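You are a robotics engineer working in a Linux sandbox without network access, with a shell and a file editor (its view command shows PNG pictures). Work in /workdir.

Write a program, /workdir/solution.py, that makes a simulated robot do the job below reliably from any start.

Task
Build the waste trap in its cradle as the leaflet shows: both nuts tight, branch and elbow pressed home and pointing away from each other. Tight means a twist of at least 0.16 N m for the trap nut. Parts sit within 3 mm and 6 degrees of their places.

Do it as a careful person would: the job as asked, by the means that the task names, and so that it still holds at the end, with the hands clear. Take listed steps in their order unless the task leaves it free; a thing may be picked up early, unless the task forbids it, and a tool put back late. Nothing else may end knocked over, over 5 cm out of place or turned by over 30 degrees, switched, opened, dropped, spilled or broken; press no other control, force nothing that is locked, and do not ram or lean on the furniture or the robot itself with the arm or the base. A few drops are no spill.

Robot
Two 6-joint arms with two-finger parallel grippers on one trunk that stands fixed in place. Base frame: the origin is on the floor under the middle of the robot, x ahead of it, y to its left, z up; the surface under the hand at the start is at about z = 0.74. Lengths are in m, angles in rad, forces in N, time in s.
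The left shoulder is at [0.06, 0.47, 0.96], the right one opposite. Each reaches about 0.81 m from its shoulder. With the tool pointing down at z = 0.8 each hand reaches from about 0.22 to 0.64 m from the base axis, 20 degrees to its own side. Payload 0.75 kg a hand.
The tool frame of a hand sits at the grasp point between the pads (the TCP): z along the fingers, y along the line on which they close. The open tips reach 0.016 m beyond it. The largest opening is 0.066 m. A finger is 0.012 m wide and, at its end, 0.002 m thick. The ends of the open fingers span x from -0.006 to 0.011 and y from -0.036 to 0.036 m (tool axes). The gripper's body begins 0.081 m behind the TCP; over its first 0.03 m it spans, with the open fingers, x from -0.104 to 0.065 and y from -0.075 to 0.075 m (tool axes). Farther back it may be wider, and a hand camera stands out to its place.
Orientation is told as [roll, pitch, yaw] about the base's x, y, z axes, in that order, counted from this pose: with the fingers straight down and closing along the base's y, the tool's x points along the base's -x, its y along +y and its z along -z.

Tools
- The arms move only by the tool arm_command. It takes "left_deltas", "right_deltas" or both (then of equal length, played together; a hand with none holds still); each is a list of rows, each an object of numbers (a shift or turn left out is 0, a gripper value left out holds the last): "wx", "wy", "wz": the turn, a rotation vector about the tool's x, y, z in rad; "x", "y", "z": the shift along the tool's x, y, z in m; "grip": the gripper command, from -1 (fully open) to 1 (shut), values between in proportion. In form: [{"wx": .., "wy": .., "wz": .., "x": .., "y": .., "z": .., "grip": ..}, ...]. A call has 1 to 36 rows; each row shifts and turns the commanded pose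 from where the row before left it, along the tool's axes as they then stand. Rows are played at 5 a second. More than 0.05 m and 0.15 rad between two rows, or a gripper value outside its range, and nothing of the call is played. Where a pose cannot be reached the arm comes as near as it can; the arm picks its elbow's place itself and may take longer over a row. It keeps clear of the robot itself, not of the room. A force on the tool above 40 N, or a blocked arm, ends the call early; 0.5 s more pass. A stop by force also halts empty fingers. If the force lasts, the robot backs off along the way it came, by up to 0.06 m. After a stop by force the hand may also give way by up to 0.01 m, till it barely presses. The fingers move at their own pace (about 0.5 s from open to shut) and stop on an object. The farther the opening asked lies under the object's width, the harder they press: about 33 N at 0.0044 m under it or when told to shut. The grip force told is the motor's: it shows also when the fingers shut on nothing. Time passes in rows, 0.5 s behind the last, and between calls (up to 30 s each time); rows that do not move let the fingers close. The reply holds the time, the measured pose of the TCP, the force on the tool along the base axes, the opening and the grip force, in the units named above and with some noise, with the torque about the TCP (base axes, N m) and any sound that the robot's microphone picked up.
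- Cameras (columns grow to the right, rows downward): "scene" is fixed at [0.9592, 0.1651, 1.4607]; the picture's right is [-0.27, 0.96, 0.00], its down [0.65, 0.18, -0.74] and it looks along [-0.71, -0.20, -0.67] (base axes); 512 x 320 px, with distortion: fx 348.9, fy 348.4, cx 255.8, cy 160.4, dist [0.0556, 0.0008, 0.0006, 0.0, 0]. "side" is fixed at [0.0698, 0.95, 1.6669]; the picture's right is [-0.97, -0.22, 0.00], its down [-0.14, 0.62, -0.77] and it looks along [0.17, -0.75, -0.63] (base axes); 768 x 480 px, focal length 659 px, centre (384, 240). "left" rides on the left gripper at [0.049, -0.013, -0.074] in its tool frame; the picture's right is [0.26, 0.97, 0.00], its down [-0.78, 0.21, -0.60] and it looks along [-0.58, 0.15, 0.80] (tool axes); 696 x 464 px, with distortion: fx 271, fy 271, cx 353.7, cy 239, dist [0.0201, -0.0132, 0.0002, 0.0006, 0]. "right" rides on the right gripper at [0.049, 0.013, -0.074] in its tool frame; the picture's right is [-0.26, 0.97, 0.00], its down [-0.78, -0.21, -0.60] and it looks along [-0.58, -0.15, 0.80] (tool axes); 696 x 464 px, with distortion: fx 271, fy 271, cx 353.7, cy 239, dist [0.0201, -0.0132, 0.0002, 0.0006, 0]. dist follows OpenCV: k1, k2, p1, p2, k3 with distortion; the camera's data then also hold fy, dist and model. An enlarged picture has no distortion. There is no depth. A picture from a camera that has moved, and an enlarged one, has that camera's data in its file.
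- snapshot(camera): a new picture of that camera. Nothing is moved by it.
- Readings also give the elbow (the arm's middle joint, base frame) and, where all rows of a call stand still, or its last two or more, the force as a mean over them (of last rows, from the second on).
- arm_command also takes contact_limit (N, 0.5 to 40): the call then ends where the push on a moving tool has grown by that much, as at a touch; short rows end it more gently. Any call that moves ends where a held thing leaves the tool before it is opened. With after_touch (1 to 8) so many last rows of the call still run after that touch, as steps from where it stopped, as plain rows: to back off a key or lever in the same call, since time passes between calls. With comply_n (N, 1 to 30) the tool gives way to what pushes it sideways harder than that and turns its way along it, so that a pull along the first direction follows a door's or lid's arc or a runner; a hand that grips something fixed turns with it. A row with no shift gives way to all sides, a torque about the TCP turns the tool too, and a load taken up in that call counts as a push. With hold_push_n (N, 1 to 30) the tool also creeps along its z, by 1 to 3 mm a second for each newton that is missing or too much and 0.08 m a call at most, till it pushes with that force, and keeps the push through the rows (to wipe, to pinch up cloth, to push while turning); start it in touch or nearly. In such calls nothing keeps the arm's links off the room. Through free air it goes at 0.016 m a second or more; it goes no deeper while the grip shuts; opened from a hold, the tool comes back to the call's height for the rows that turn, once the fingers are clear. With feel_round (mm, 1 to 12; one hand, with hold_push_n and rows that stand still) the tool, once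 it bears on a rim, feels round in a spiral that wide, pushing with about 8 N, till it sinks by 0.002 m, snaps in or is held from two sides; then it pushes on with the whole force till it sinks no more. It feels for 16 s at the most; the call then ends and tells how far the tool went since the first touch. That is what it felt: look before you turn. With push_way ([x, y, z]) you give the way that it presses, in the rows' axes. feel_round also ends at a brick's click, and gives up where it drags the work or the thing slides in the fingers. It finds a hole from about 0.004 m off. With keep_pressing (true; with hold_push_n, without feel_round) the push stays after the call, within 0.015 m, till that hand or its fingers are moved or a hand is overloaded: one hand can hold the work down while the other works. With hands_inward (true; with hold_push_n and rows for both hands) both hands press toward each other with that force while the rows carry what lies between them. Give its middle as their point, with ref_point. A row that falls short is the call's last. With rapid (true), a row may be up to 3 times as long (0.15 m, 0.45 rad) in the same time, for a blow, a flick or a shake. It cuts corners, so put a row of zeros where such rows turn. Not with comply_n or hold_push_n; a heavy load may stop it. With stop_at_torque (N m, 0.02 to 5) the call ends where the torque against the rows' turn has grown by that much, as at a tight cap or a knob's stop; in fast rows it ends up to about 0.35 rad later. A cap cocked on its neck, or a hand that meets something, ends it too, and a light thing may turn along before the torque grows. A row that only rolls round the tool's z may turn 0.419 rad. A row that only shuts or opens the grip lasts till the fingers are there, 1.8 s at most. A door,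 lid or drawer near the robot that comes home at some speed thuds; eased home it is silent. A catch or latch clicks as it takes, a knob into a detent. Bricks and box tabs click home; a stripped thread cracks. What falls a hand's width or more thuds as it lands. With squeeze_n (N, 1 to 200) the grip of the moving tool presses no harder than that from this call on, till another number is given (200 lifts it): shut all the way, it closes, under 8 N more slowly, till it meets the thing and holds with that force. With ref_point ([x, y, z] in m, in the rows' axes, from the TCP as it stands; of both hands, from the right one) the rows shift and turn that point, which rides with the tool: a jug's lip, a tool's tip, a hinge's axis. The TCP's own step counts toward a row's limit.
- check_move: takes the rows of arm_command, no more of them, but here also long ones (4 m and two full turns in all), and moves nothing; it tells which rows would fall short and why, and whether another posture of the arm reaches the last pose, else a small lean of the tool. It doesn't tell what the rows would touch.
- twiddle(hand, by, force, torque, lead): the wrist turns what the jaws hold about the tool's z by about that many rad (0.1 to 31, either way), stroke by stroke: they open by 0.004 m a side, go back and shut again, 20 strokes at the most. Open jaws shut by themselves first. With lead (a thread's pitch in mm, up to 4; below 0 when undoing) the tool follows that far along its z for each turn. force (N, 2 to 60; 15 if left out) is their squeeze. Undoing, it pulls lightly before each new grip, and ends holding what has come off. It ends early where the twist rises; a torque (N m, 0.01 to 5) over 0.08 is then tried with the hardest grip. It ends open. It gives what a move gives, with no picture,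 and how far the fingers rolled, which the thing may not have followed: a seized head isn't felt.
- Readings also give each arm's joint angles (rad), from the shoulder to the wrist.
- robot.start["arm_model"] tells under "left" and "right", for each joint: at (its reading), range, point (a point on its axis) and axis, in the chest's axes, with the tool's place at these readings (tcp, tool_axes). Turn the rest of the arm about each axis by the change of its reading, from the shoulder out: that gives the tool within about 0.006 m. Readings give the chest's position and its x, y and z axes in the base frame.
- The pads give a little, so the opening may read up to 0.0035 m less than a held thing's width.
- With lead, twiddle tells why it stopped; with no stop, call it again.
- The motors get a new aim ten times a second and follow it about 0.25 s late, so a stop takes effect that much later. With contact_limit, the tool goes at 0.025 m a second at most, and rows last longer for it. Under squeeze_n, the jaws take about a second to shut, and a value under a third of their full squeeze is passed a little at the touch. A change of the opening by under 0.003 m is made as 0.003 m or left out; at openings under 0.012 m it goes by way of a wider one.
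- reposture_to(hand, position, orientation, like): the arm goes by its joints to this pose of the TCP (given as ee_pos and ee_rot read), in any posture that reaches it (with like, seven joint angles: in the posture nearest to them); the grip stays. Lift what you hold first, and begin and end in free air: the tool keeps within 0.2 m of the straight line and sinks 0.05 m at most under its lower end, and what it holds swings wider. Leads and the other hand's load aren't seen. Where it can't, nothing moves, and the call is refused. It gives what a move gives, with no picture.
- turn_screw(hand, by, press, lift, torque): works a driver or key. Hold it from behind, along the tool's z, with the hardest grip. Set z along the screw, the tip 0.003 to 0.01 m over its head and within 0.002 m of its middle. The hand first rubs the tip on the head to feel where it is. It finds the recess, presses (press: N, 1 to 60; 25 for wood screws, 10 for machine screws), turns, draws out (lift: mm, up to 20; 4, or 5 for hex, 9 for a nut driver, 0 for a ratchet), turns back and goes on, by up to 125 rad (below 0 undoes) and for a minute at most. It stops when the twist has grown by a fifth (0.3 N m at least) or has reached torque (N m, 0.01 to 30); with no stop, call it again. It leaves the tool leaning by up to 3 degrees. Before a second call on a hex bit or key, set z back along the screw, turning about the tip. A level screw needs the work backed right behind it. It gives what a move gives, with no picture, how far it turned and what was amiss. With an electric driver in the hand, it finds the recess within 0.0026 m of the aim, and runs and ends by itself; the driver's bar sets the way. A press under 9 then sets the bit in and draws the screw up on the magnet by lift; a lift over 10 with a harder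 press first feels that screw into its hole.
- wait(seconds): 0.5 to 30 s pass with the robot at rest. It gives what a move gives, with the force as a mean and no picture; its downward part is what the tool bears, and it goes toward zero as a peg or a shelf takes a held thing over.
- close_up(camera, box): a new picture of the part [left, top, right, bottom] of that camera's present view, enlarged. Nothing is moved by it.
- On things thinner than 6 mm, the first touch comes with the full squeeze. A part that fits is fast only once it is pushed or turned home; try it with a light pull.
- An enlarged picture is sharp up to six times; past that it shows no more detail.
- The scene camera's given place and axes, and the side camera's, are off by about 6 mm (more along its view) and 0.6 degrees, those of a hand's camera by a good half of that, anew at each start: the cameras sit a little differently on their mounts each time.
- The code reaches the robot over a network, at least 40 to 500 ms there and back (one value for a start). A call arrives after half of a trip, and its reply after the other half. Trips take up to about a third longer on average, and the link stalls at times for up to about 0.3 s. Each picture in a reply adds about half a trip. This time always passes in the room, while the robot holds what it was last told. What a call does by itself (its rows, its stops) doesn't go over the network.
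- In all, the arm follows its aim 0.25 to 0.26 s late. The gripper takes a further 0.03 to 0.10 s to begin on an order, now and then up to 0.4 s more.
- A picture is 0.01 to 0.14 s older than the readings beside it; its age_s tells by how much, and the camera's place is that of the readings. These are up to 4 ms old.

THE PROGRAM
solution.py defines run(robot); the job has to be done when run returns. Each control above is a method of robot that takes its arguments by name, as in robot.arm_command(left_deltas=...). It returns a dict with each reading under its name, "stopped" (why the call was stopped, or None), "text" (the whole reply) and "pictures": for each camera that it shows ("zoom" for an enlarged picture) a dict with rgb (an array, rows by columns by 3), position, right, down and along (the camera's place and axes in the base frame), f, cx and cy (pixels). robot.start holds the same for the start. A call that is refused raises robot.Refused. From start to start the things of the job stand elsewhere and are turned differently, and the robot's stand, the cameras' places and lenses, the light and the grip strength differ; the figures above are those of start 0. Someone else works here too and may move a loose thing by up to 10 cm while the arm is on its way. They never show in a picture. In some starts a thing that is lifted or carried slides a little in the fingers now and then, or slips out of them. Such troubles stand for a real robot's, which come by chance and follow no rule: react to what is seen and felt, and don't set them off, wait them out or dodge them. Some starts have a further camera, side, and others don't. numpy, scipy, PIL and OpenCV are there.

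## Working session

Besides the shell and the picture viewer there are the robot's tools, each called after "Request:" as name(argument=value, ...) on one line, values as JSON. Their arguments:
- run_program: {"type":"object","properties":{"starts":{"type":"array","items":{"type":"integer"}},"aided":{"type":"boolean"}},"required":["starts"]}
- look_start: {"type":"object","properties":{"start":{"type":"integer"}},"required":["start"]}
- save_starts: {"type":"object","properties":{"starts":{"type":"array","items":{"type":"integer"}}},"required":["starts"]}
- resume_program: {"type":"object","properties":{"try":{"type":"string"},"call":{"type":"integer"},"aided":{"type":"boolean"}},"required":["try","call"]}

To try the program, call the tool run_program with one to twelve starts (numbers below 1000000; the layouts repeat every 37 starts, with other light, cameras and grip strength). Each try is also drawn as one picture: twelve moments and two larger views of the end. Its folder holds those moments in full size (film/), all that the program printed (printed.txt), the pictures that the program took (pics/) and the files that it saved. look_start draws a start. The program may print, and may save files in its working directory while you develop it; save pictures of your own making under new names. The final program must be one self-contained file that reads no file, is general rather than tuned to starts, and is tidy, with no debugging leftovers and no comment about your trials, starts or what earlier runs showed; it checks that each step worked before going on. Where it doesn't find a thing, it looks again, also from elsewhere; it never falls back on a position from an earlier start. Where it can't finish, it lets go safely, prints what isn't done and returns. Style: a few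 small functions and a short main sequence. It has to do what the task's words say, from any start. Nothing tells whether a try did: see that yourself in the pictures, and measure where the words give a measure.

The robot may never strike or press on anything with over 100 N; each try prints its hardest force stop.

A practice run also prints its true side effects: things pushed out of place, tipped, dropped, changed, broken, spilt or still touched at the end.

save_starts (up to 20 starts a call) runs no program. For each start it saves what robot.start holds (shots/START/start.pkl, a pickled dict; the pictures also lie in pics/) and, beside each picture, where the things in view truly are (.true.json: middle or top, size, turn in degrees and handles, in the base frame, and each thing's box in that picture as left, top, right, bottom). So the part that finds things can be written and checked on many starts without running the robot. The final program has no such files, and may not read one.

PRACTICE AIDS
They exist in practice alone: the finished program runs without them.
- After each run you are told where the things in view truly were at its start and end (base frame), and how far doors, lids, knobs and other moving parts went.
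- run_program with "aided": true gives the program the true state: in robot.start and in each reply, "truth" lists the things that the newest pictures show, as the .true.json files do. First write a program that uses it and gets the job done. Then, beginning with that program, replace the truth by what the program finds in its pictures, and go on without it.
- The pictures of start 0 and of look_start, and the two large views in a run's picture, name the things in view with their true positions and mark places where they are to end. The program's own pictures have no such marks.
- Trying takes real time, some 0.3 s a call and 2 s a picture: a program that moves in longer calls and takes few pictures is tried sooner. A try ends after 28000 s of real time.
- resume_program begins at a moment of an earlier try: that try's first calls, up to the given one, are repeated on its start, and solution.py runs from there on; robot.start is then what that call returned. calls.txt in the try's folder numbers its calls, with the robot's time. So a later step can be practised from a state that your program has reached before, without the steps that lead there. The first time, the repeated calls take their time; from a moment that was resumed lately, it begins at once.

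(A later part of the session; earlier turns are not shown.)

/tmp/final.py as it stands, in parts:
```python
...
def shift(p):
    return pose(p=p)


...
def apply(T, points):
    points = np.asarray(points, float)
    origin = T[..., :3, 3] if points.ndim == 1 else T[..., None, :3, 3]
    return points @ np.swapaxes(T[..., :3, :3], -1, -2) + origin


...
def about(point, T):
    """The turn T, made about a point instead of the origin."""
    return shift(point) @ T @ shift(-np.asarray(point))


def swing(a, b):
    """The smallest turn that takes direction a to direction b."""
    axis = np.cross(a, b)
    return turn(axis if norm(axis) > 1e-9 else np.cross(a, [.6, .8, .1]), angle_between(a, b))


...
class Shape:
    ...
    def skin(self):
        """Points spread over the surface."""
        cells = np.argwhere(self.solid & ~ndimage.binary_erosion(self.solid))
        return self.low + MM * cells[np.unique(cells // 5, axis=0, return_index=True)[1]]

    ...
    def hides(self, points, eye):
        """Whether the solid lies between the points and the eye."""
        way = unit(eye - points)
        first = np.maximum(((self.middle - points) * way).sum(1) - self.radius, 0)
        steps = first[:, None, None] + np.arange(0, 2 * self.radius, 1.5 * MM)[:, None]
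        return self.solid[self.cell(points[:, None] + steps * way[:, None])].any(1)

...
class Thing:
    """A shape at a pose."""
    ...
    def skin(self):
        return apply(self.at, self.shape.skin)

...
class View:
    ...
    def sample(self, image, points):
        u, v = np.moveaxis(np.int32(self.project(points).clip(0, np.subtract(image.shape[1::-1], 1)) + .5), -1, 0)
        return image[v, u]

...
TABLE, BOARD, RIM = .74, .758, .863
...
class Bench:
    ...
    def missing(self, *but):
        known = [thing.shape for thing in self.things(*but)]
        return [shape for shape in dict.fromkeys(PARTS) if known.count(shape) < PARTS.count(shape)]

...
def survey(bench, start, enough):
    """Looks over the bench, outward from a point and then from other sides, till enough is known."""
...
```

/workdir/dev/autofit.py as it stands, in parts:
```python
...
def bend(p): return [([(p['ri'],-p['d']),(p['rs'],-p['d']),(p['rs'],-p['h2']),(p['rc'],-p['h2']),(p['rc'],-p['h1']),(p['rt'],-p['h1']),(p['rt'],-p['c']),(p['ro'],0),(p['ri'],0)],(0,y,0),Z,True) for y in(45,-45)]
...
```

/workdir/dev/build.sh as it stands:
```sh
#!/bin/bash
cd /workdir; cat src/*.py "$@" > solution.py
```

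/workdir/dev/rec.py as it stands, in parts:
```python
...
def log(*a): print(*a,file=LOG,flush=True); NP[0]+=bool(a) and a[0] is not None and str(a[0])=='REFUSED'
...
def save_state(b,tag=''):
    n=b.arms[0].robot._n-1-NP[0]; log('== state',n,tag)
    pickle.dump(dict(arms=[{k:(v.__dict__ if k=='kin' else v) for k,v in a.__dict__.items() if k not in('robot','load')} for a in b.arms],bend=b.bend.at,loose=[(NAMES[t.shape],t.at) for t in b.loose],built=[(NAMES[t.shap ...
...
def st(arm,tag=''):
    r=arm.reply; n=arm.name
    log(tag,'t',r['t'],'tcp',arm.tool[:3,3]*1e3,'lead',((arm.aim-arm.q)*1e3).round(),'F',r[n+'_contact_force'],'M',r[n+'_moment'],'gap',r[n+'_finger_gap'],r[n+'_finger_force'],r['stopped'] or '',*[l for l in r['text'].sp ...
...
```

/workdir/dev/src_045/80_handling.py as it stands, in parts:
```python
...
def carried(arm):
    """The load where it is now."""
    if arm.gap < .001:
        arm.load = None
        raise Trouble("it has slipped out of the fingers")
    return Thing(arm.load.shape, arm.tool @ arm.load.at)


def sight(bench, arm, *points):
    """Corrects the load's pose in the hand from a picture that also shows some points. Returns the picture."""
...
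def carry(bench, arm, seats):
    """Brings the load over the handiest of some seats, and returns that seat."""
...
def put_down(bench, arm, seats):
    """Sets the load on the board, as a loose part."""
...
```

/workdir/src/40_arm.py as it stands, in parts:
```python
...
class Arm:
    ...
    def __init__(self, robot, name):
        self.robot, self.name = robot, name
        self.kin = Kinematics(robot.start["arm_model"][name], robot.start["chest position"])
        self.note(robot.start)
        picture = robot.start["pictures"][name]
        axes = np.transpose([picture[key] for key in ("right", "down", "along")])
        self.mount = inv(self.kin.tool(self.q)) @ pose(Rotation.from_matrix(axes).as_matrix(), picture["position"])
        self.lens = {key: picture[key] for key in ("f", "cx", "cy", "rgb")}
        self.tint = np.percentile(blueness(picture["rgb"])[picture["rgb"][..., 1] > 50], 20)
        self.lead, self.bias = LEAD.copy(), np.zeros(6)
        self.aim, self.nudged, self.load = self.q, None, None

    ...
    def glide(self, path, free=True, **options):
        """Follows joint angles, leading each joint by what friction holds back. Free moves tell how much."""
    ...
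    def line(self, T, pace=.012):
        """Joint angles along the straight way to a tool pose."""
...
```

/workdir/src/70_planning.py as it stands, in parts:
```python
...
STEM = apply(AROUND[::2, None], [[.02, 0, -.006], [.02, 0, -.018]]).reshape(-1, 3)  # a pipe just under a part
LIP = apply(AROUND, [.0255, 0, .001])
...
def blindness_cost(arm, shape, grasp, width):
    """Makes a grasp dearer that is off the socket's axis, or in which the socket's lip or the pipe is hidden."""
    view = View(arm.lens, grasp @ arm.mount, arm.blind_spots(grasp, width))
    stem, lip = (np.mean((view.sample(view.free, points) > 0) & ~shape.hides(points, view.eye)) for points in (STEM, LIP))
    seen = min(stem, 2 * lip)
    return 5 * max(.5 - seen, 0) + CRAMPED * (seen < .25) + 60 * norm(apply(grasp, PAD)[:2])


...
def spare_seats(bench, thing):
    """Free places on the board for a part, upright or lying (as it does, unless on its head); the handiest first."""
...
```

```bash
cd /workdir; cat src/80_handling.py src/90_main.py
```

```text
# ---------------------------------------------------------------- picking and placing

def standoff(bench, arm, tool, wrist):
    """A tool pose drawn back till no part is beside or between the fingers, as far as there is room."""
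    x, y, z = apply(inv(tool), np.vstack([thing.skin for thing in bench.things()])).T
    nearest = z[(np.abs(x - .005) < .02) & (np.abs(y) < .046) & (z > -.08)].min(initial=-.003)
    tools = tool @ shift(np.outer(np.linspace(-.045, nearest - .042, 6), Z))
    room = bench.clearance(tools, hand_points(OPEN))
    free = (arm.kin.ease(tools, wrist) > .1) & (room > min(room[0], .01) - .003)
    return tools[np.flatnonzero(free).max(initial=0)]


def reach(bench, thing, planner):
    """Sets the open fingers about a part, planning anew till it is seen to lie as expected. Returns the grasp."""
    for _ in range(5):
        grasp = planner()
        if not grasp:
            raise Trouble("no hand can get at it")
        arm, planned = grasp.arm, thing.at @ grasp.at
        arm.grip(opening(grasp.width))
        bench.travel(arm, arm.joints(standoff(bench, arm, planned, grasp.wrist), grasp.wrist))
        watch(bench, arm, thing, .03)
        change = inv(planned) @ thing.at @ grasp.at
        if norm(change[:3, 3]) < .012 and norm(rotvec(change)) < 9 * DEG:
            break
    else:
        raise Trouble("it looks different from each side")
    bench.tried_grasps.append(planned)
    move_to(arm, thing.at @ grasp.at @ shift(-.022 * Z))
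    watch(bench, arm, thing)
    move_to(arm, thing.at @ grasp.at @ shift(-.004 * (grasp.width < .01) * Z))
    align(bench, thing, grasp)
    return grasp


def watch(bench, arm, thing, span=.012):
    if relook(bench, arm, thing, span) is False and relook(bench, arm, thing, 2 * span) is False:
        raise Trouble("it is no longer where it was")


def move_to(arm, T):
    if norm(rotvec(inv(arm.tool) @ T)) > 20 * DEG:
        raise Trouble("it does not lie as it seemed to")
    if not arm.glide(arm.line(T, .006)):
        raise Trouble("the hand met something")


def align(bench, thing, grasp):
    """Corrects the fingers till they are seen at their place about a part."""
    arm, within = grasp.arm, np.array([2, 2, .55] if grasp.width < .01 else [2.5, 2.5, 2.5]) * MM
    for attempt in range(14):
        relook(bench, arm, thing, .012)
        miss = apply(grasp.at, TIP) - apply(inv(thing.at) @ arm.tool, TIP)
        log('  miss', miss * 1e3)  #D
        if (np.abs(miss) < within * (1 + attempt / 12)).all():
            return
        if norm(miss) < .007:
            arm.nudge(thing.at @ grasp.at, apply(arm.tool, TIP))
        elif attempt < 3:
            move_to(arm, thing.at @ grasp.at)
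        else:
            break
    raise Trouble("the fingers do not get to their place")


def clasp(grasp, squeeze=200):
    grasp.arm.grip(0, squeeze_n=squeeze)
    st(grasp.arm, 'shut')  #D
    if not max(grasp.width - .009, .001) < grasp.arm.gap < 1.06 * grasp.width + .003:
        raise Trouble("the fingers did not close on it")


def let_go(bench, arm):
    """Opens the fingers and draws them clear. From a pinch they open wide, which frees a tip that is wedged in."""
    pinch, arm.load = arm.gap < .012, None
    arm.grip(.029 if pinch else opening(arm.gap + .002))
    clear = shift(.05 * Z) @ arm.tool if pinch else standoff(bench, arm, arm.tool, arm.wrist)
    arm.glide(arm.line(clear, .005), free=False)
    log('clear', (arm.tool[:3, 3] - clear[:3, 3]) * 1e3)  #D


def carried(arm):
    """The load where it is now."""
    if arm.gap < .001:
        arm.load = None
        raise Trouble("it has slipped out of the fingers")
    return Thing(arm.load.shape, arm.tool @ arm.load.at)


def sight(bench, arm, *points):
    """Corrects the load's pose in the hand from a picture that also shows some points. Returns the picture."""
    load = carried(arm)
    view, others = arm.look(np.vstack([load.skin, *points]), .015), bench.around(load)
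    results = [view.fit(load, others)]
    for angle in np.array([0, -12, 12, -25, 25]) * DEG if results[0][1] < .62 else ():
        pivot = arm.tool @ about(PAD, turn(Y, angle)) @ inv(arm.tool)
        seen, score = view.track(Thing(load.shape, pivot @ load.at), others, .012)
        results.append((seen, score - .04))
    load, score = best_of(results, 1)[0]
    log('  load %.2f' % score, 'gap', arm.gap, (inv(arm.tool) @ load.at - arm.load.at)[:3, 3] * 1e3, load.at[:2, 2] / DEG)  #D
    if not points: draw(view, [load], 'sight', bench)  #D
    if score > .38:
        arm.load.at = inv(arm.tool) @ load.at
    return view


def sightings(bench, arm, seat):
    """Yields, picture after picture, where the load and the seat's mouth are. The base may be mostly hidden."""
    nuts = [part for part in bench.built if part.shape is NUT and seat.base.distance(part.middle) < .02]
    base, others = Thing(joined(seat.base, *nuts), seat.base.at), bench.around(seat.base, *nuts)
    while True:
        view = sight(bench, arm, apply(base.at, seat.mouth) + WASHER.skin - .02 * Z)
        load = carried(arm)
        seen, score = view.fit(base, [load, *others], freedom=(.001, .005))
        if score < .8:
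            farther, better = view.fit(base, [load, *others], ROUGH, (.005, .02))
            seen, score = (farther, better) if better > score + .08 else (seen, score)
        log('  base %.2f' % score, apply(seen.at - seat.base.at, seat.mouth) * 1e3, seen.at[:2, 2] / DEG); draw(view, [load, seen], 'sight', bench)  #D
        if score > .4 and abs(apply(seen.at - seat.base.at, seat.mouth)[2]) < .007:
            base = seen
        yield load, apply(base.at, seat.mouth)


def draw_in(bench, arm):
    """Brings a load that hangs near the table's edge in over the board, as far as the way is free."""
    place = apply(inv(bench.bend.at), carried(arm).middle)
    way = bench.bend.at[:3, :3] @ (place.clip([-.14, -.27, -1], [1, .27, 1]) - place)
    tools = shift(np.outer(np.linspace(0, 1, 12), way + .25 * norm(way) * Z)) @ arm.tool
    room = bench.clearance(tools, np.vstack([hand_points(arm.gap), arm.load.skin]))
    free = np.logical_and.accumulate((room > min(room[0], .012) - .003) & (arm.kin.ease(tools, arm.wrist) > .1))
    inside = tools[np.flatnonzero(free).max(initial=0)]
    log('DRAW IN', way * 1e3, free.sum(), room * 1e3)  #D
    if norm(inside - arm.tool) > .02:
        arm.glide(arm.line(inside))


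def pick(bench, thing, seat):
    """Lifts a loose part in a grasp that suits a seat. Returns the arm."""
    grasp = reach(bench, thing, lambda: plan(bench, thing, seat))
    arm = grasp.arm
    clasp(grasp)
    bench.loose.remove(thing)
    arm.load = Thing(thing.shape, inv(arm.tool) @ thing.at)
    arm.glide(arm.line(shift(.03 * Z) @ arm.tool))
    draw_in(bench, arm)
    sight(bench, arm)
    log('FREE', apply(inv(arm.load.at), finger_points(0, [TIP[2]]))[..., 2].min() * 1e3)  #D
    if thing.shape is WASHER and apply(inv(arm.load.at), finger_points(0, [TIP[2]]))[..., 2].min() < .0022:
        raise Trouble("it is pinched too deep to go over the pipe")
    return arm


def carry(bench, arm, seats):
    """Brings the load over the handiest of some seats, and returns that seat."""
    ways = [placing(bench, arm, inv(arm.load.at)[None], arm.gap, seat) for seat in seats]
    i = np.argmin([cost[0] + .5 * i for i, (cost, _, _) in enumerate(ways)])
    (cost,), (tool,), (wrist,) = ways[i]
    if not np.isfinite(cost):
        raise Trouble("it can't be brought to its seat as it is held")
    log('carry', i, cost, wrist, 'lean %.0f' % (angle_between(tool[:3, 2], -Z) / DEG), 'yaw %.0f' % (yaw_of(tool @ arm.load.at) / DEG))  #D
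    bench.travel(arm, arm.joints(shift(.024 * Z) @ tool, wrist))
    return seats[i]


def lower(bench, arm, seat):
    """Guides the load onto its base by sight and down along it. If a few pushes don't start it, it is lifted clear
    and aimed anew. A washer is only started and slides on by itself; if it tips in the fingers, it has caught."""
    pushes, lifting, soft = 0, False, arm.load.shape is WASHER
    for attempt, (load, mouth) in zip(range(40), sightings(bench, arm, seat)):
        lip = (load.at @ inv(seat.rest))[:3, 3]
        aside, height = norm((lip - mouth)[:2]), lip[2] - mouth[2]
        over = shift(mouth - lip) @ about(lip, swing(load.at[:3, 2], Z)) @ arm.tool
        if not attempt or not pushes and height > .0005:
            lifting, hanging = False, arm.load.at[:3, 2]
        caught = lifting or soft and angle_between(hanging, arm.load.at[:3, 2]) > (1.2 + attempt / 20) * DEG
        log('lower', (lip - mouth) * 1e3, ((arm.aim - arm.q) * 1e3).round(), 'tip %.1f' % (angle_between(hanging, arm.load.at[:3, 2]) / DEG))  #D
        if soft and pushes and not caught and aside < .0016 and height < min(-.0028 + .0003 * pushes, -.0017):
            return
        if not soft and height < -.0035 and aside < min(-height, .006):
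            arm.glide(arm.line(shift(-seat.depth * Z) @ over, .004), free=False)
            return
        if height > .009 or aside > .005:
            arm.glide(arm.line(shift((.006 if height > .009 else .012) * Z) @ over, .004), free=height > .002)
            pushes = 0
        elif pushes < 4 and not caught and aside < (.003 if height < -.001 else .0016 if pushes else .0011):
            arm.nudge(shift(min(height - .002, -.002 if soft else -.004) * Z) @ over, lip)
            pushes += 1
        else:
            arm.nudge(shift(.0025 * Z) @ over, lip)
            pushes, lifting = 0, caught or pushes > 3
    raise Trouble("it does not find its seat")


def put_down(bench, arm, seats):
    """Sets the load on the board, as a loose part."""
    seat = carry(bench, arm, seats)
    sight(bench, arm)
    load = carried(arm)
    level = about(load.middle, swing(load.at[:3, :3] @ seat.rest[2, :3], Z))
    arm.glide(arm.line(shift((BOARD - apply(level, load.skin)[:, 2].min()) * Z) @ level @ arm.tool, .004), free=False)
    st(arm, 'put down'); log((carried(arm).skin[:, 2].min() - BOARD) * 1e3)  #D
    bench.loose.append(carried(arm))
    let_go(bench, arm)


def free_hands(bench):
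    """Leaves the hands empty and clear of the work."""
    for arm in bench.arms:
        with contextlib.suppress(Trouble):
            if arm.load:
                arm.glide(arm.line(shift(.03 * Z) @ arm.tool, .006), free=False)
                put_down(bench, arm, spare_seats(bench, carried(arm)))
        with contextlib.suppress(Trouble):
            if not is_parked(arm):
                let_go(bench, arm)
                bench.steer(arm, parking(arm))


def relay(bench, thing):
    """Moves a part to where it is easier to take."""
    seats = spare_seats(bench, thing)
    plans = [plan(bench, thing, seat) for seat in seats]
    i = np.argmin([grasp.cost + .5 * i if grasp else np.inf for i, grasp in enumerate(plans)])
    log('RELAY', i, seats[i].mouth)  #D
    put_down(bench, pick(bench, thing, seats[i]), seats[i:] + seats[:i])


def bring(bench, shape, seat):
    """Finds a part and sets it on its base, by way of the board if no single grasp will do."""
    def handy(part):
        grasp = plan(bench, part, seat)
        return bool(grasp) and grasp.cost < CRAMPED

    for relays_left in (2, 1, 0):
        thing = locate(bench, shape, apply(seat.base.at, seat.mouth), handy)
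        if handy(thing) or not relays_left:
            break
        relay(bench, thing)
    arm = pick(bench, thing, seat)
    carry(bench, arm, [seat])
    follow(bench, arm)
    lower(bench, arm, seat)
    st(arm, 'down')  #D
    bench.newest = [carried(arm)]
    let_go(bench, arm)


def spot_on_seat(bench, arm, shape, seat, yaw):
    """The part that a picture shows somewhere on its way down the base, or None."""
    turns = AROUND if shape is ELBOW else [turn(Z, yaw)]
    poses = np.array([shift(final_place(seat)[:3, 3] + height * Z) @ T for T in turns
                      for height in np.arange(-.001, seat.depth + seat.home + .004, .006)])
    view, others = arm.look(apply(poses, shape.skin[::9]).reshape(-1, 3), .015), bench.around(seat.base, *bench.newest)
    seen = best_of([view.fit(Thing(shape, at), [seat.base, *others], ROUGH, (.004, lean))
                    for at in poses for lean in ((.01, .3) if shape is WASHER else (.1,))], 1)[0][0]
    seen, score = view.orient(seen, [seat.base, *others])
    log('SEAT', NAMES[shape], '%.2f' % score, (seen.at - final_place(seat))[:2, 3] * 1e3, 'short %.1f' % (shortfall(seen, seat) * 1e3), seen.at[:2, 2] / DEG, 'yaw %.1f' % (yaw_of(inv(seat.rest) @ seen.at) / DEG)); draw(view, [seen], 'seat', bench)  #D
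    there = is_real(view, seen, score - .05) and shortfall(seen, seat) > -.008
    return Thing(shape, steadied(seen, seen.at)) if there else None


def on_seat(bench, shape, seat):
    """Looks for a part on its base, if need be from several sides. One that only lies on top counts as loose.
    The branch's spigot is believed only where it was expected, or where it is seen twice."""
    yaws, found, trap_seen = [yaw_of(thing.at) for thing in bench.newest], None, False
    for swivel in (0, 45, -45):
        target = apply(final_place(seat), shape.middle) + (seat.depth + seat.home) / 2 * Z
        arm = bench.nearest_arm(target)
        arm.grip(OPEN)
        bench.travel(arm, bench.viewpoint(arm, target, .19, 20, swivel))
        trap_seen |= follow(bench, arm)
        seen = spot_on_seat(bench, arm, shape, seat, yaws[0] if yaws else 0)
        if seen:
            found = seen
            if shape is not BRANCH or any(abs(wrap(yaw - yaw_of(seen.at))) < 20 * DEG for yaw in yaws):
                break
            yaws.append(yaw_of(seen.at))
    if not found and not trap_seen:
        raise Trouble("the trap is no longer where it was")
    bench.newest = []
    if found:
        high_side = shortfall(found, seat) + .021 * norm(found.at[:2, 2])
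        seated = norm((found.at - final_place(seat))[:2, 3]) < .01 and high_side < seat.depth + seat.home - .0015
        (bench.newest if seated else bench.loose).append(found)
    return found if bench.newest else None


# ---------------------------------------------------------------- finishing a part on its base

def yaw_of(T):
    return np.arctan2(T[1, 0], T[0, 0])


def arc(arm, thing, angle, drop=0):
    """Joint angles that swing the tool about a part's upright axis."""
    parts = np.linspace(0, 1, int(abs(angle) / .12) + 2)[1:]
    return arm.joints(shift(-drop * parts[:, None] * Z) @ about(thing.at[:3, 3], turn(Z, angle * parts)) @ arm.tool)


def sink(bench, thing, seat):
    """Tells whether a part is down. If not, it is taken again and eased down."""
    if shortfall(thing, seat) < .004:
        return True
    grasp = reach(bench, thing, lambda: swing_plan(bench, thing, seat))
    clasp(grasp)
    grasp.arm.glide(grasp.arm.line(shift((seat.home - shortfall(thing, seat)) * Z) @ grasp.arm.tool, .004), free=False)
    let_go(bench, grasp.arm)
    return False


def shove(bench, washer, seat):
    """Tells whether a washer is down. If not, a fingertip on either side of the pipe pushes it there."""
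    if shortfall(washer, seat) < .007:
        return True
    pipe, top = seat.base, apply(inv(seat.base.at), washer.skin)[:, 2].max()
    drop = top - (seat.mouth[2] - seat.depth) - .008
    arm = reach(bench, pipe, lambda: poke_plan(bench, pipe, top + .004, .044, drop, washer)).arm
    start = arm.tool
    for depth in (*np.arange(.014, drop, .02), drop):
        arm.glide(arm.line(shift(-depth * Z) @ start, .004), free=False)
        st(arm, 'shoved')  #D
        if arm.tool[2, 3] > start[2, 3] - depth + .005:
            break
    let_go(bench, arm)
    return False


def stroke(arm, path, twists):
    """Turns a nut along a path. Tells whether it met a firm twist; `twists` gathers the readings of free running."""
    for piece in np.array_split(path, (len(path) + 6) // 7):
        whole = arm.glide(piece, free=False, stop_at_torque=.22)
        torque = arm.reply[arm.name + "_moment"][2]
        log('   piece', whole, torque, arm.gap)  #D
        if not whole or torque > np.median(twists or [.2]) + .22:
            return whole or "torque" in (arm.reply["stopped"] or "")
        twists.append(torque)
    return False


def tighten(bench, nut, seat):
    """Screws a nut down, stroke by stroke, till it is deep on its thread and firm in two strokes running."""
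    if shortfall(nut, seat) > seat.home + .006:
        return sink(bench, nut, seat)
    grasp = reach(bench, nut, lambda: swing_plan(bench, nut, seat, -240 * DEG))
    arm, twists, firm, first = grasp.arm, [], 0, shortfall(nut, seat)
    for _ in range(int(10 * np.pi / -grasp.swing) + 4):
        clasp(grasp, 15)
        angle = max(grasp.swing, -35 * DEG) if firm else grasp.swing
        path = np.vstack([arm.q, arc(arm, nut, angle, -.003 * angle / (2 * np.pi))])
        firm = firm + 1 if stroke(arm, path[1:], twists) else 0
        done = norm(path - arm.q, axis=1).argmin()
        st(arm, 'stroke %d/%d h %.1f firm %d' % (done, len(path), (nut.at[2, 3] - RIM) * 1e3, firm))  #D
        if firm > 1 and shortfall(nut, seat) < max(.0045, first - .0055):
            let_go(bench, arm)
            return True
        arm.grip(OPEN)
        arm.glide(path[done::-1])
        align(bench, nut, grasp)
    raise Trouble("it does not get tight")


def twist(bench, thing, seat):
    """Tells whether a part on its pipe points the right way. If not, it is turned as far as one grasp allows."""
    miss = yaw_of(seat.rest @ inv(thing.at))
    if abs(miss) < 3 * DEG:
        return True
    grasp = reach(bench, thing, lambda: swing_plan(bench, thing, seat, miss))
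    clasp(grasp)
    before = grasp.arm.tool
    grasp.arm.glide(arc(grasp.arm, thing, grasp.swing), free=False)
    thing.at = thing.at @ turn(Z, rotvec(grasp.arm.tool @ inv(before))[2])
    st(grasp.arm, 'twisted %.1f' % (rotvec(grasp.arm.tool @ inv(before))[2] / DEG))  #D
    let_go(bench, grasp.arm)
    return False


def press(arm):
    """Pushes harder and harder till a snap is heard, or with all that the arm gives. Tells whether the hand held."""
    start = arm.tool[2, 3]
    for force in (8, 14, 18, 22, 26, 30):
        arm.push(force)
        st(arm, 'press %d' % force)  #D
        snapped, slipped = "snap" in arm.reply["text"], arm.tool[2, 3] < start - .035
        if snapped or slipped or arm.reply["stopped"]:
            break
    arm.relax()
    return snapped or not slipped


def press_home(bench, thing, seat):
    """Aims the branch or the elbow and presses it home: the elbow in the grip, the branch with the tips in its bore."""
    if not twist(bench, thing, seat):
        return False
    if thing.shape is BRANCH:
        arm = reach(bench, thing, lambda: poke_plan(bench, thing, .068, .028, .016, thing)).arm
        try:
            pressed = press(arm)
        finally:
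            arm.grip(.012)
            arm.glide(arm.line(shift(.05 * Z) @ arm.tool, .005), free=False)
    else:
        grasp = reach(bench, thing, lambda: swing_plan(bench, thing, seat))
        clasp(grasp)
        pressed = press(grasp.arm)
        let_go(bench, grasp.arm)
    thing = on_seat(bench, thing.shape, seat)
    return pressed and thing and shortfall(thing, seat) < .003 and abs(yaw_of(inv(seat.rest) @ thing.at)) < 4.5 * DEG



# ---------------------------------------------------------------- the job

def install(bench, shape, seat, finish):
    """Brings a part to its seat and finishes it there; each further try goes by what is seen on the seat."""
    bench.tried_grasps, troubles = [], collections.Counter()
    for attempt in range(16):
        try:
            thing = on_seat(bench, shape, seat) if attempt else None
            if not thing:
                bring(bench, shape, seat)
            elif finish(bench, thing, seat):
                bench.newest = []
                bench.built.append(Thing(shape, final_place(seat)))
                save_state(bench, NAMES[shape])  #D
                return bench.built[-1]
        except Trouble as trouble:
            log('TROUBLE', NAMES[shape], trouble); print('trouble', NAMES[shape], trouble)  #D
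            troubles[str(trouble)] += 1
            if troubles[str(trouble)] > 3:
                raise
            free_hands(bench)
    raise Trouble("it does not stay in its place")


def build(bench):
    """Follows the leaflet: pipes, washers, nuts, branch, elbow. The long pipe goes over the blue band."""
    find_bend(bench)
    side = calibrate(bench)
    save_state(bench, 'calibrated')  #D
    ways, lengths = (side, -side), (.105, .072)
    pipes = [install(bench, shape, Seat(bench.bend, .045 * way * Y, .03), sink)
             for shape, way in zip((LONG_PIPE, SHORT_PIPE), ways)]
    for pipe, length in zip(pipes, lengths):
        install(bench, WASHER, Seat(pipe, length * Z, length - .03), shove)
    for pipe, length in zip(pipes, lengths):
        install(bench, NUT, Seat(pipe, length * Z, length - .0475, .0094, shift(-.0195 * Z)), tighten)
    for shape, pipe, length, way in zip((BRANCH, ELBOW), pipes, lengths, ways):
        outward = turn(Z, yaw_of(bench.bend.at) + way * np.pi / 2)
        install(bench, shape, Seat(pipe, length * Z, .012, .008, outward), press_home)


STEPS = ["long pipe", "short pipe", "first washer", "second washer", "first nut", "second nut", "branch", "elbow"]


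def run(robot):
    bench = Bench(robot)
    try:
        build(bench)
    except (Trouble, robot.Refused) as trouble:
        step, *rest = STEPS[len(bench.built):]
        print(f"Not done: {step} ({trouble})", *rest, sep=", ")
    finally:
        free_hands(bench)
```

```bash
cd /workdir; cat dev/t_leaf4.py; cat dev/t_drop.py; cat dev/rec.py dev/g.py; cat dev/vw.py
```

```text
import sys,time; sys.path.insert(0,'/workdir/dev')
from vw import *
V=views('045_start96'); ims=[]; P=np.array([.556,-.086,.765])
def comb(bench,view,shape,spot,N=120):
    known=bench.things()
    guesses=[r for at in resting(view,shape,spot,TABLE+.005,ANY_TURN[:N]) for r in view.slide(Thing(shape,at),.07,known,np.arange(24)*15*DEG)]
    top=best_of(guesses,40)
    res=best_of([view.refine(g,known) for g,_ in top],40)
    return top,res
for n in (772,778,782,827,831,879):
    v,things,_=V(n); b=Bench.__new__(Bench); b.bend=things[0]; b.built=things[1:]; b.loose=[]; b.newest=[]
    t=time.time(); top,res=comb(b,v,ELBOW,P+[.01,.035,0])
    print(n,'%.0fs'%(time.time()-t),'ranks',[i for i,(g,s) in enumerate(top) if norm(v.project(g.middle)-v.project(P))<.015*v.scale(P)][:8],['%.2f%s'%(s,'*'*int(norm(v.project(g.middle)-v.project(P))<.015*v.scale(P))) for g,s in res[:6]])
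    ims.append(paint(v,[res[0][0]],col=(0,0,255)))
mont(ims,'/tmp/a.png',3,400)
import sys; sys.path.insert(0,'/workdir/dev')
from offplan import *
name=sys.argv[1]; sh={v:k for k,v in NAMES.items()}[name]
for n in map(int,sys.argv[3:]):
    b,ts=bench_of(n); order=[LONG_PIPE,SHORT_PIPE,WASHER,NUT,BRANCH,ELBOW]; k=order.index(sh)
    b.loose=[t for t in b.loose if order.index(t.shape)>k]
    pipes=[Thing(s,b.bend.at@shift([0,y,-.03])) for s,y in((LONG_PIPE,.045),(SHORT_PIPE,-.045))]
    b.built=pipes[:k]
    if k>3: b.built+=[Thing(NUT,b.bend.at@shift([0,y,-.0114])) for y in(.045,-.045)]
    if k>4: b.built+=[Thing(BRANCH,b.bend.at@shift([0,.045,.055])@turn(Z,np.pi/2))]
    seat={LONG_PIPE:Seat(b.bend,.045*Y,.03),SHORT_PIPE:Seat(b.bend,-.045*Y,.03),WASHER:Seat(pipes[1],.072*Z,.042),NUT:Seat(pipes[1],.072*Z,.0245,.0094,shift(-.0195*Z)),BRANCH:Seat(pipes[0],.105*Z,.012,.008,turn(Z,np.pi/2)),ELBOW:Seat(pipes[1],.072*Z,.012,.008,turn(Z,-np.pi/2))}[sh]
    out=[]; t0=time.time()
    while len(out)<int(sys.argv[2]):
        ups=UPS.get(sh,[(0,0,1)] if sh is WASHER else [(0,0,1),(0,0,-1)] if sh is NUT else [(1,0,0)])
        up=ups[rng.integers(len(ups))]; T=turn(Z,rng.uniform(0,6.3))@swing(unit(up),Z)@shift(-sh.middle)
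        p=np.array([rng.uniform(-.17,.12),rng.uniform(-.2,.2)]); th=Thing(sh,shift([*(p+b.bend.at[:2,3]),BOARD-apply(T,sh.skin)[:,2].min()])@T)
        sk=th.skin; sk=sk[sk[:,2]>BOARD+.003]
        if b.distance(sk).min()<0: continue
        b.loose.append(th); g=plan(b,th,seat); s=''
        if not g or g.cost>=CRAMPED:
            gs=[plan(b,th,sp) for sp in spare_seats(b,th)[::3]]; c=min([g.cost for g in gs if g],default=99)
            s='r' if c<CRAMPED else 'X(%.0f %.0f: %.0f/%.0f)'%(*(p*1e3),g.cost if g else 99,c)
        b.loose.remove(th); out.append(s or '.')
    print(name,n,b.bend.at[:2,3]*100,' '.join(out),'%.0fs'%(time.time()-t0),flush=True)

import pickle, sys, time
np.set_printoptions(precision=2,suppress=True,linewidth=200)
LOG=open('log.txt','w')
def log(*a): print(*a,file=LOG,flush=True); NP[0]+=bool(a) and a[0] is not None and str(a[0])=='REFUSED'
NP=[0]
ROBOT=[None]; VIEWS=open('views.pkl','wb')
def draw(view,things,tag='',bench=None):
    im=view.rgb[...,::-1].copy(); n=ROBOT[0]._n-1-NP[0]
    for th in things:
        P,_=view.visible(th,[o for o in things if o is not th]+([o for o in bench.around(th) if norm(o.middle-th.middle)>.015 or o.shape is not th.shape] if bench else []))
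        for u in view.project(apply(th.at,P)): cv2.circle(im,tuple(np.rint(u*16).astype(int)),10,(0,255,0),-1,cv2.LINE_AA,4)
    cv2.imwrite(f'v{n:03d}_{tag}.jpg',im); log('   #',n,tag)
    pickle.dump(dict(n=n,tag=tag,at=view.at,f=view.f,centre=view.centre,tint=view.tint,free=np.packbits(view.free),things=[(NAMES.get(t.shape,'bend'),t.at) for t in things],known=[(NAMES[t.shape],t.at) for t in bench.things()] if bench else []),VIEWS); VIEWS.flush()
def save_state(b,tag=''):
    n=b.arms[0].robot._n-1-NP[0]; log('== state',n,tag)
    pickle.dump(dict(arms=[{k:(v.__dict__ if k=='kin' else v) for k,v in a.__dict__.items() if k not in('robot','load')} for a in b.arms],bend=b.bend.at,loose=[(NAMES[t.shape],t.at) for t in b.loose],built=[(NAMES[t.shape],t.at) for t in b.built]),open('state%d.pkl'%n,'wb'))
def load_state(robot,path):
    d=pickle.load(open(path,'rb')); b=Bench.__new__(Bench); b.arms=[]; S={v:k for k,v in NAMES.items()}
    for x in d['arms']:
        a=Arm.__new__(Arm); a.__dict__.update(x); a.kin=Kinematics.__new__(Kinematics); a.kin.__dict__.update(x['kin']); a.robot=robot; a.load=a.nudged=None; b.arms.append(a)
    b.newest=[]; b.tried_grasps=[]; b.bend=Thing(BEND,d['bend']); b.loose=[Thing(S[n],T) for n,T in d['loose']]; b.built=[Thing(S[n],T) for n,T in d['built']]; return b
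NAMES={LONG_PIPE:'long',SHORT_PIPE:'short',WASHER:'washer',NUT:'nut',BRANCH:'branch',ELBOW:'elbow',BEND:'bend'}
def st(arm,tag=''):
    r=arm.reply; n=arm.name
    log(tag,'t',r['t'],'tcp',arm.tool[:3,3]*1e3,'lead',((arm.aim-arm.q)*1e3).round(),'F',r[n+'_contact_force'],'M',r[n+'_moment'],'gap',r[n+'_finger_gap'],r[n+'_finger_force'],r['stopped'] or '',*[l for l in r['text'].split('\n') if 'sound' in l or 'heard' in l])
def guard(f):
    def run(robot):
        ROBOT[0]=robot
        try: f(robot)
        except Exception: import traceback; log(traceback.format_exc())
    return run
def say(r): log('   >>',[l for l in r['text'].split('\n') if not l.startswith(('left_', 'right_', 'chest', 't:'))])
run = guard(run)
# offline access to the views of a run: V=views('031_start10'); v,things,known=V(870)
import sys,glob,os,pickle,json,re
sys.path.insert(0,'/workdir/dev')
exec(''.join(open(f).read() for f in sorted(glob.glob('/workdir/src/*.py'))))
np.set_printoptions(precision=2,suppress=True,linewidth=200)
NAMES={LONG_PIPE:'long',SHORT_PIPE:'short',WASHER:'washer',NUT:'nut',BRANCH:'branch',ELBOW:'elbow',BEND:'bend'}
SH={v:k for k,v in NAMES.items()}
def log(*a): print(*a)
def draw(*a,**k): pass
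def views(run):
    d='/workdir/runs/'+run
    calls=[int(l.split()[0]) for l in open(d+'/calls.txt') if 'close_up' in l]
    pics=sorted(glob.glob(d+'/pics/*_zoom.png'),key=lambda f:int(os.path.basename(f).split('_')[0]))
    pic=dict(zip(calls[len(calls)-len(pics):],pics)); recs={}
    f=open(d+'/views.pkl','rb')
    while True:
        try: r=pickle.load(f)
        except EOFError: break
        recs[r['n']]=r
    ref={}; c=0
    for l in open(d+'/log.txt'):
        c+=l.startswith('REFUSED') and int(run[:3])<=42
        if l.startswith('   #'): ref[int(l.split()[1])]=c
    off=next(o for o in range(3000) if all(n+o-ref[n] in pic for n in recs)); pic={n:pic[n+off-ref[n]] for n in recs}
    def get(n):
        r=recs[n]; rgb=cv2.imread(pic[n])[...,::-1].copy()
        v=View(dict(rgb=rgb,f=r['f'],cx=r['centre'][0]+.5,cy=r['centre'][1]+.5),r['at'],(),r['tint'])
        v.free=np.unpackbits(r['free'])[:v.free.size].reshape(v.free.shape)
        return v,[Thing(SH[a],T) for a,T in r['things']],[Thing(SH[a],T) for a,T in r['known']]
    get.pic=pic; get.recs=recs
    return get
def paint(view,things,others=(),col=(0,255,0)):
    im=view.rgb[...,::-1].copy()
    for th in things:
        P,_=view.visible(th,[o for o in [*things,*others] if o is not th])
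        for u in view.project(apply(th.at,P)): cv2.circle(im,tuple(np.rint(u*16).astype(int)),12,col,-1,cv2.LINE_AA,4)
    return im
from mont import mont
if __name__=='__main__':   # vw.py RUN cols width n... : montage of raw pictures
    V=views(sys.argv[1]); mont([V.pic[int(n)] for n in sys.argv[4:]],'/tmp/m.png',int(sys.argv[2]),int(sys.argv[3]))
```

```bash
cd /workdir; python3 - <<'E'
import re
def sub(f,a,b):
    s=open(f).read(); assert s.count(a)==1,(f,a,s.count(a)); open(f,'w').write(s.replace(a,b))
sub('src/90_main.py',"""    save_state(bench, 'calibrated')  #D
""","""    survey(bench, bench.bend.middle, lambda: not bench.missing())
    save_state(bench, 'calibrated')  #D
""")
sub('src/80_handling.py','''    """Sets the load on the board, as a loose part."""
    seat = carry(bench, arm, seats)
    sight(bench, arm)
    load = carried(arm)
    level = about(load.middle, swing(load.at[:3, :3] @ seat.rest[2, :3], Z))
    arm.glide(arm.line(shift((BOARD - apply(level, load.skin)[:, 2].min()) * Z) @ level @ arm.tool, .004), free=False)
    st(arm, 'put down'); log((carried(arm).skin[:, 2].min() - BOARD) * 1e3)  #D
''','''    """Sets the load on the board, as a loose part. If it meets something on its way down, it goes elsewhere."""
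    while True:
        seat = carry(bench, arm, seats)
        sight(bench, arm)
        load, above = carried(arm), arm.tool
        level = about(load.middle, swing(load.at[:3, :3] @ seat.rest[2, :3], Z))
        arm.glide(arm.line(shift((BOARD - apply(level, load.skin)[:, 2].min()) * Z) @ level @ above, .004), free=False)
        st(arm, 'put down'); log((carried(arm).skin[:, 2].min() - BOARD) * 1e3)  #D
        seats = [other for other in seats if norm(other.mouth - seat.mouth) > .05]
        if carried(arm).skin[:, 2].min() < BOARD + .011 or not seats:
            break
        arm.glide(arm.line(shift(.02 * Z) @ above, .006), free=False)
''')
sub('src/80_handling.py',"put_down(bench, arm, spare_seats(bench, carried(arm)))","put_down(bench, arm, spare_seats(bench, arm.picked))")
sub('src/80_handling.py',"    arm.load = Thing(thing.shape, inv(arm.tool) @ thing.at)\n","    arm.picked, arm.load = thing, Thing(thing.shape, inv(arm.tool) @ thing.at)\n")
sub('src/40_arm.py',"self.aim, self.nudged, self.load = self.q, None, None","self.aim, self.nudged, self.picked, self.load = self.q, None, None, None")
sub('src/70_planning.py','''    stem, lip = (np.mean((view.sample(view.free, points) > 0) & ~shape.hides(points, view.eye)) for points in (STEM, LIP))
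''','''    stem, lip = (np.mean(view.sample(view.free, ring) * ~shape.hides(ring, view.eye)) for ring in (STEM, LIP))
''')
sub('dev/rec.py',"if k not in('robot','load')","if k not in('robot','load','picked')")
E
dev/final.sh /tmp/final.py; python3 dev/lint.py /tmp/final.py; cat dev/offplan.py | head -40
```

```text
1676 lines
unused top ['run']
import os,sys,json,glob,pickle,time
sys.path.insert(0,'/workdir/dev')
for f in sorted(glob.glob('/workdir/src/*.py')): exec(compile(open(f).read(),f,'exec'))
np.set_printoptions(precision=1,suppress=True,linewidth=200)
OUT=[]
def log(*a): OUT.append(' '.join(map(str,a)))
NAMES={LONG_PIPE:'long',SHORT_PIPE:'short',WASHER:'washer',NUT:'nut',BRANCH:'branch',ELBOW:'elbow',BEND:'bend'}
SH={'long pipe':LONG_PIPE,'short pipe':SHORT_PIPE,'sealing washer':WASHER,'trap nut':NUT}
def things(n):
    out={}
    for f in glob.glob(f'/workdir/shots/{n}/pics/*.true.json'):
        for t in json.load(open(f))['things']: out[(t['name'],tuple(t['centre']))]=t
    return list(out.values())
class R: pass
def bench_of(n):
    r=R(); r.start=pickle.load(open(f'/workdir/shots/{n}/start.pkl','rb')); b=Bench(r); ts=things(n)
    B=[t for t in ts if t['name']=='trap bend'][0]; b.bend.at=shift([*B['centre'][:2],RIM])
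    for t in ts:
        if t['name'] in SH:
            sh=SH[t['name']]; b.loose.append(Thing(sh,shift(np.subtract(t['centre'],sh.middle))))
        elif t['name'] in('appliance branch','outlet elbow'):
            sh=BRANCH if 'branch' in t['name'] else ELBOW
            ups=UPS[sh] if sh is BRANCH else UPS[sh][:2] if t['tilt']>110 else UPS[sh][2:]
            R_=turn(Z,rng.uniform(0,6.3))@swing(unit(ups[rng.integers(len(ups))]),Z); T=R_@shift(-sh.middle)
            z=(.74 if t['centre'][2]<.765 else BOARD)-apply(T,sh.skin)[:,2].min()
            b.loose.append(Thing(sh,shift([*t['centre'][:2],z])@T))
    return b,ts
rng=np.random.default_rng(int(os.environ.get('SEED',0)))
UPS={BRANCH:[(-.29,.955,.03),(-.29,-.955,.03)],ELBOW:[(.685,.253,-.683),(.685,-.253,-.683),(.19,.96,-.19),(.19,-.96,-.19)]}
if __name__=='__main__':
  for n in map(int,sys.argv[1:]):
    t0=time.time(); b,ts=bench_of(n); line=[]
    LAST=[0]
    def tr(sh,seat):
        LAST[0]=seat
        c=sorted([t for t in b.loose if t.shape is sh],key=lambda t:norm(t.middle-apply(seat.base.at,seat.mouth))-((plan(b,t,seat) or Grasp(0,0,0,1,99)).cost<CRAMPED))
        yaw=np.eye(4)
        if c:
            th=c[0]; s=''
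            for k in range(3):
```

```bash
cd /workdir; dev/build.sh dev/rec.py dev/g.py; python3 -c "
import ast;ast.parse(open('solution.py').read())"; rm -rf dev/src_046; cp -r src dev/src_046; cd dev; timeout 500 python3 offplan.py 28 29 31 32 33 34
```

```text
28 0.50 -0.05 lor 2.2/-30/30|shr 1.3/-7/7|war 4.6/30/30|war 4.4/15/15|nul 2.2/45/45|[l -96:-240/37 c-0.9 z15]|nur 1.7/7/7|[r -115:-240/30 c-1.4 z15]|brl 1.9/52/36|[l -95:-105/45 c-2.6 z12]|[r -10:-10/30 c-3.3 z57]|poke right pitch 30 1.2|elr 2.0/90/43|[r 0:0/15 c-3.3 z33] 24s
29 0.40 -0.05 lol 1.3/7/7|shl 2.1/-45/45|wal 4.4/15/15|war 4.3/7/7|nul 2.1/15/15|[l -144:-240/22 c-1.2 z15]|nur 1.7/7/7|[r -163:-240/22 c-2.0 z15]|Rr5.5>brl 2.1/67/21|[r 0:0/15 c-3.5 z57]|poke left pitch 22 0.8|elr 2.2/97/36|[r -15:-15/-0 c-3.5 z33] 45s
31 0.45 0.10 lol 0.5/7/7|shl 1.3/-7/7|wal 4.3/7/7|wal 4.3/7/7|nul 2.1/15/15|[l -192:-240/22 c-1.7 z15]|nur 1.2/30/30|[r -77:-240/37 c-0.8 z15]|brl 3.8/105/21|[l -105:-105/-0 c-3.8 z57]|poke left pitch -0 0.2|elr 3.3/97/5|[l -30:-60/52 c-1.5 z12]|[l -30:-30/15 c0.5 z46] 28s
32 0.40 -0.05 lor 0.7/7/7|shr 0.6/-0/0|wal 4.4/15/15|war 4.3/7/7|nur 3.0/45/45|[l -144:-240/22 c-1.2 z15]|nul 2.4/45/45|[r -163:-240/22 c-2.0 z15]|brl 1.1/52/36|[r 0:0/15 c-3.5 z57]|poke left pitch 22 0.8|Rl4.1>elr 4.8/-97/36|[r 0:0/-0 c-3.5 z33] 38s
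33 0.50 -0.05 lol 1.8/-30/30|shr 1.3/-7/7|war 4.6/30/30|war 4.4/15/15|nul 2.2/45/45|[l -96:-240/37 c-0.9 z15]|nur 1.7/7/7|[r -115:-240/30 c-1.4 z15]|brl 1.8/52/36|[l -95:-105/45 c-2.6 z12]|[r -10:-10/30 c-3.3 z57]|poke right pitch 30 1.2|Rr3.7>elr 2.2/97/36|[r 15:15/15 c-3.3 z33] 36s
34 0.40 0.15 lol 0.5/7/7|shl 0.6/-0/0|wal 4.3/7/7|wal 4.3/7/7|nul 2.1/15/15|[l -211:-240/22 c-1.8 z15]|nul 1.7/7/7|[l -67:-240/22 c-0.9 z15]|brl 1.8/52/39|[l 0:0/-0 c-3.8 z57]|poke left pitch -0 -0.0|elr 5.7/0/28|[l 0:0/-0 c-3.5 z33] 34s
```

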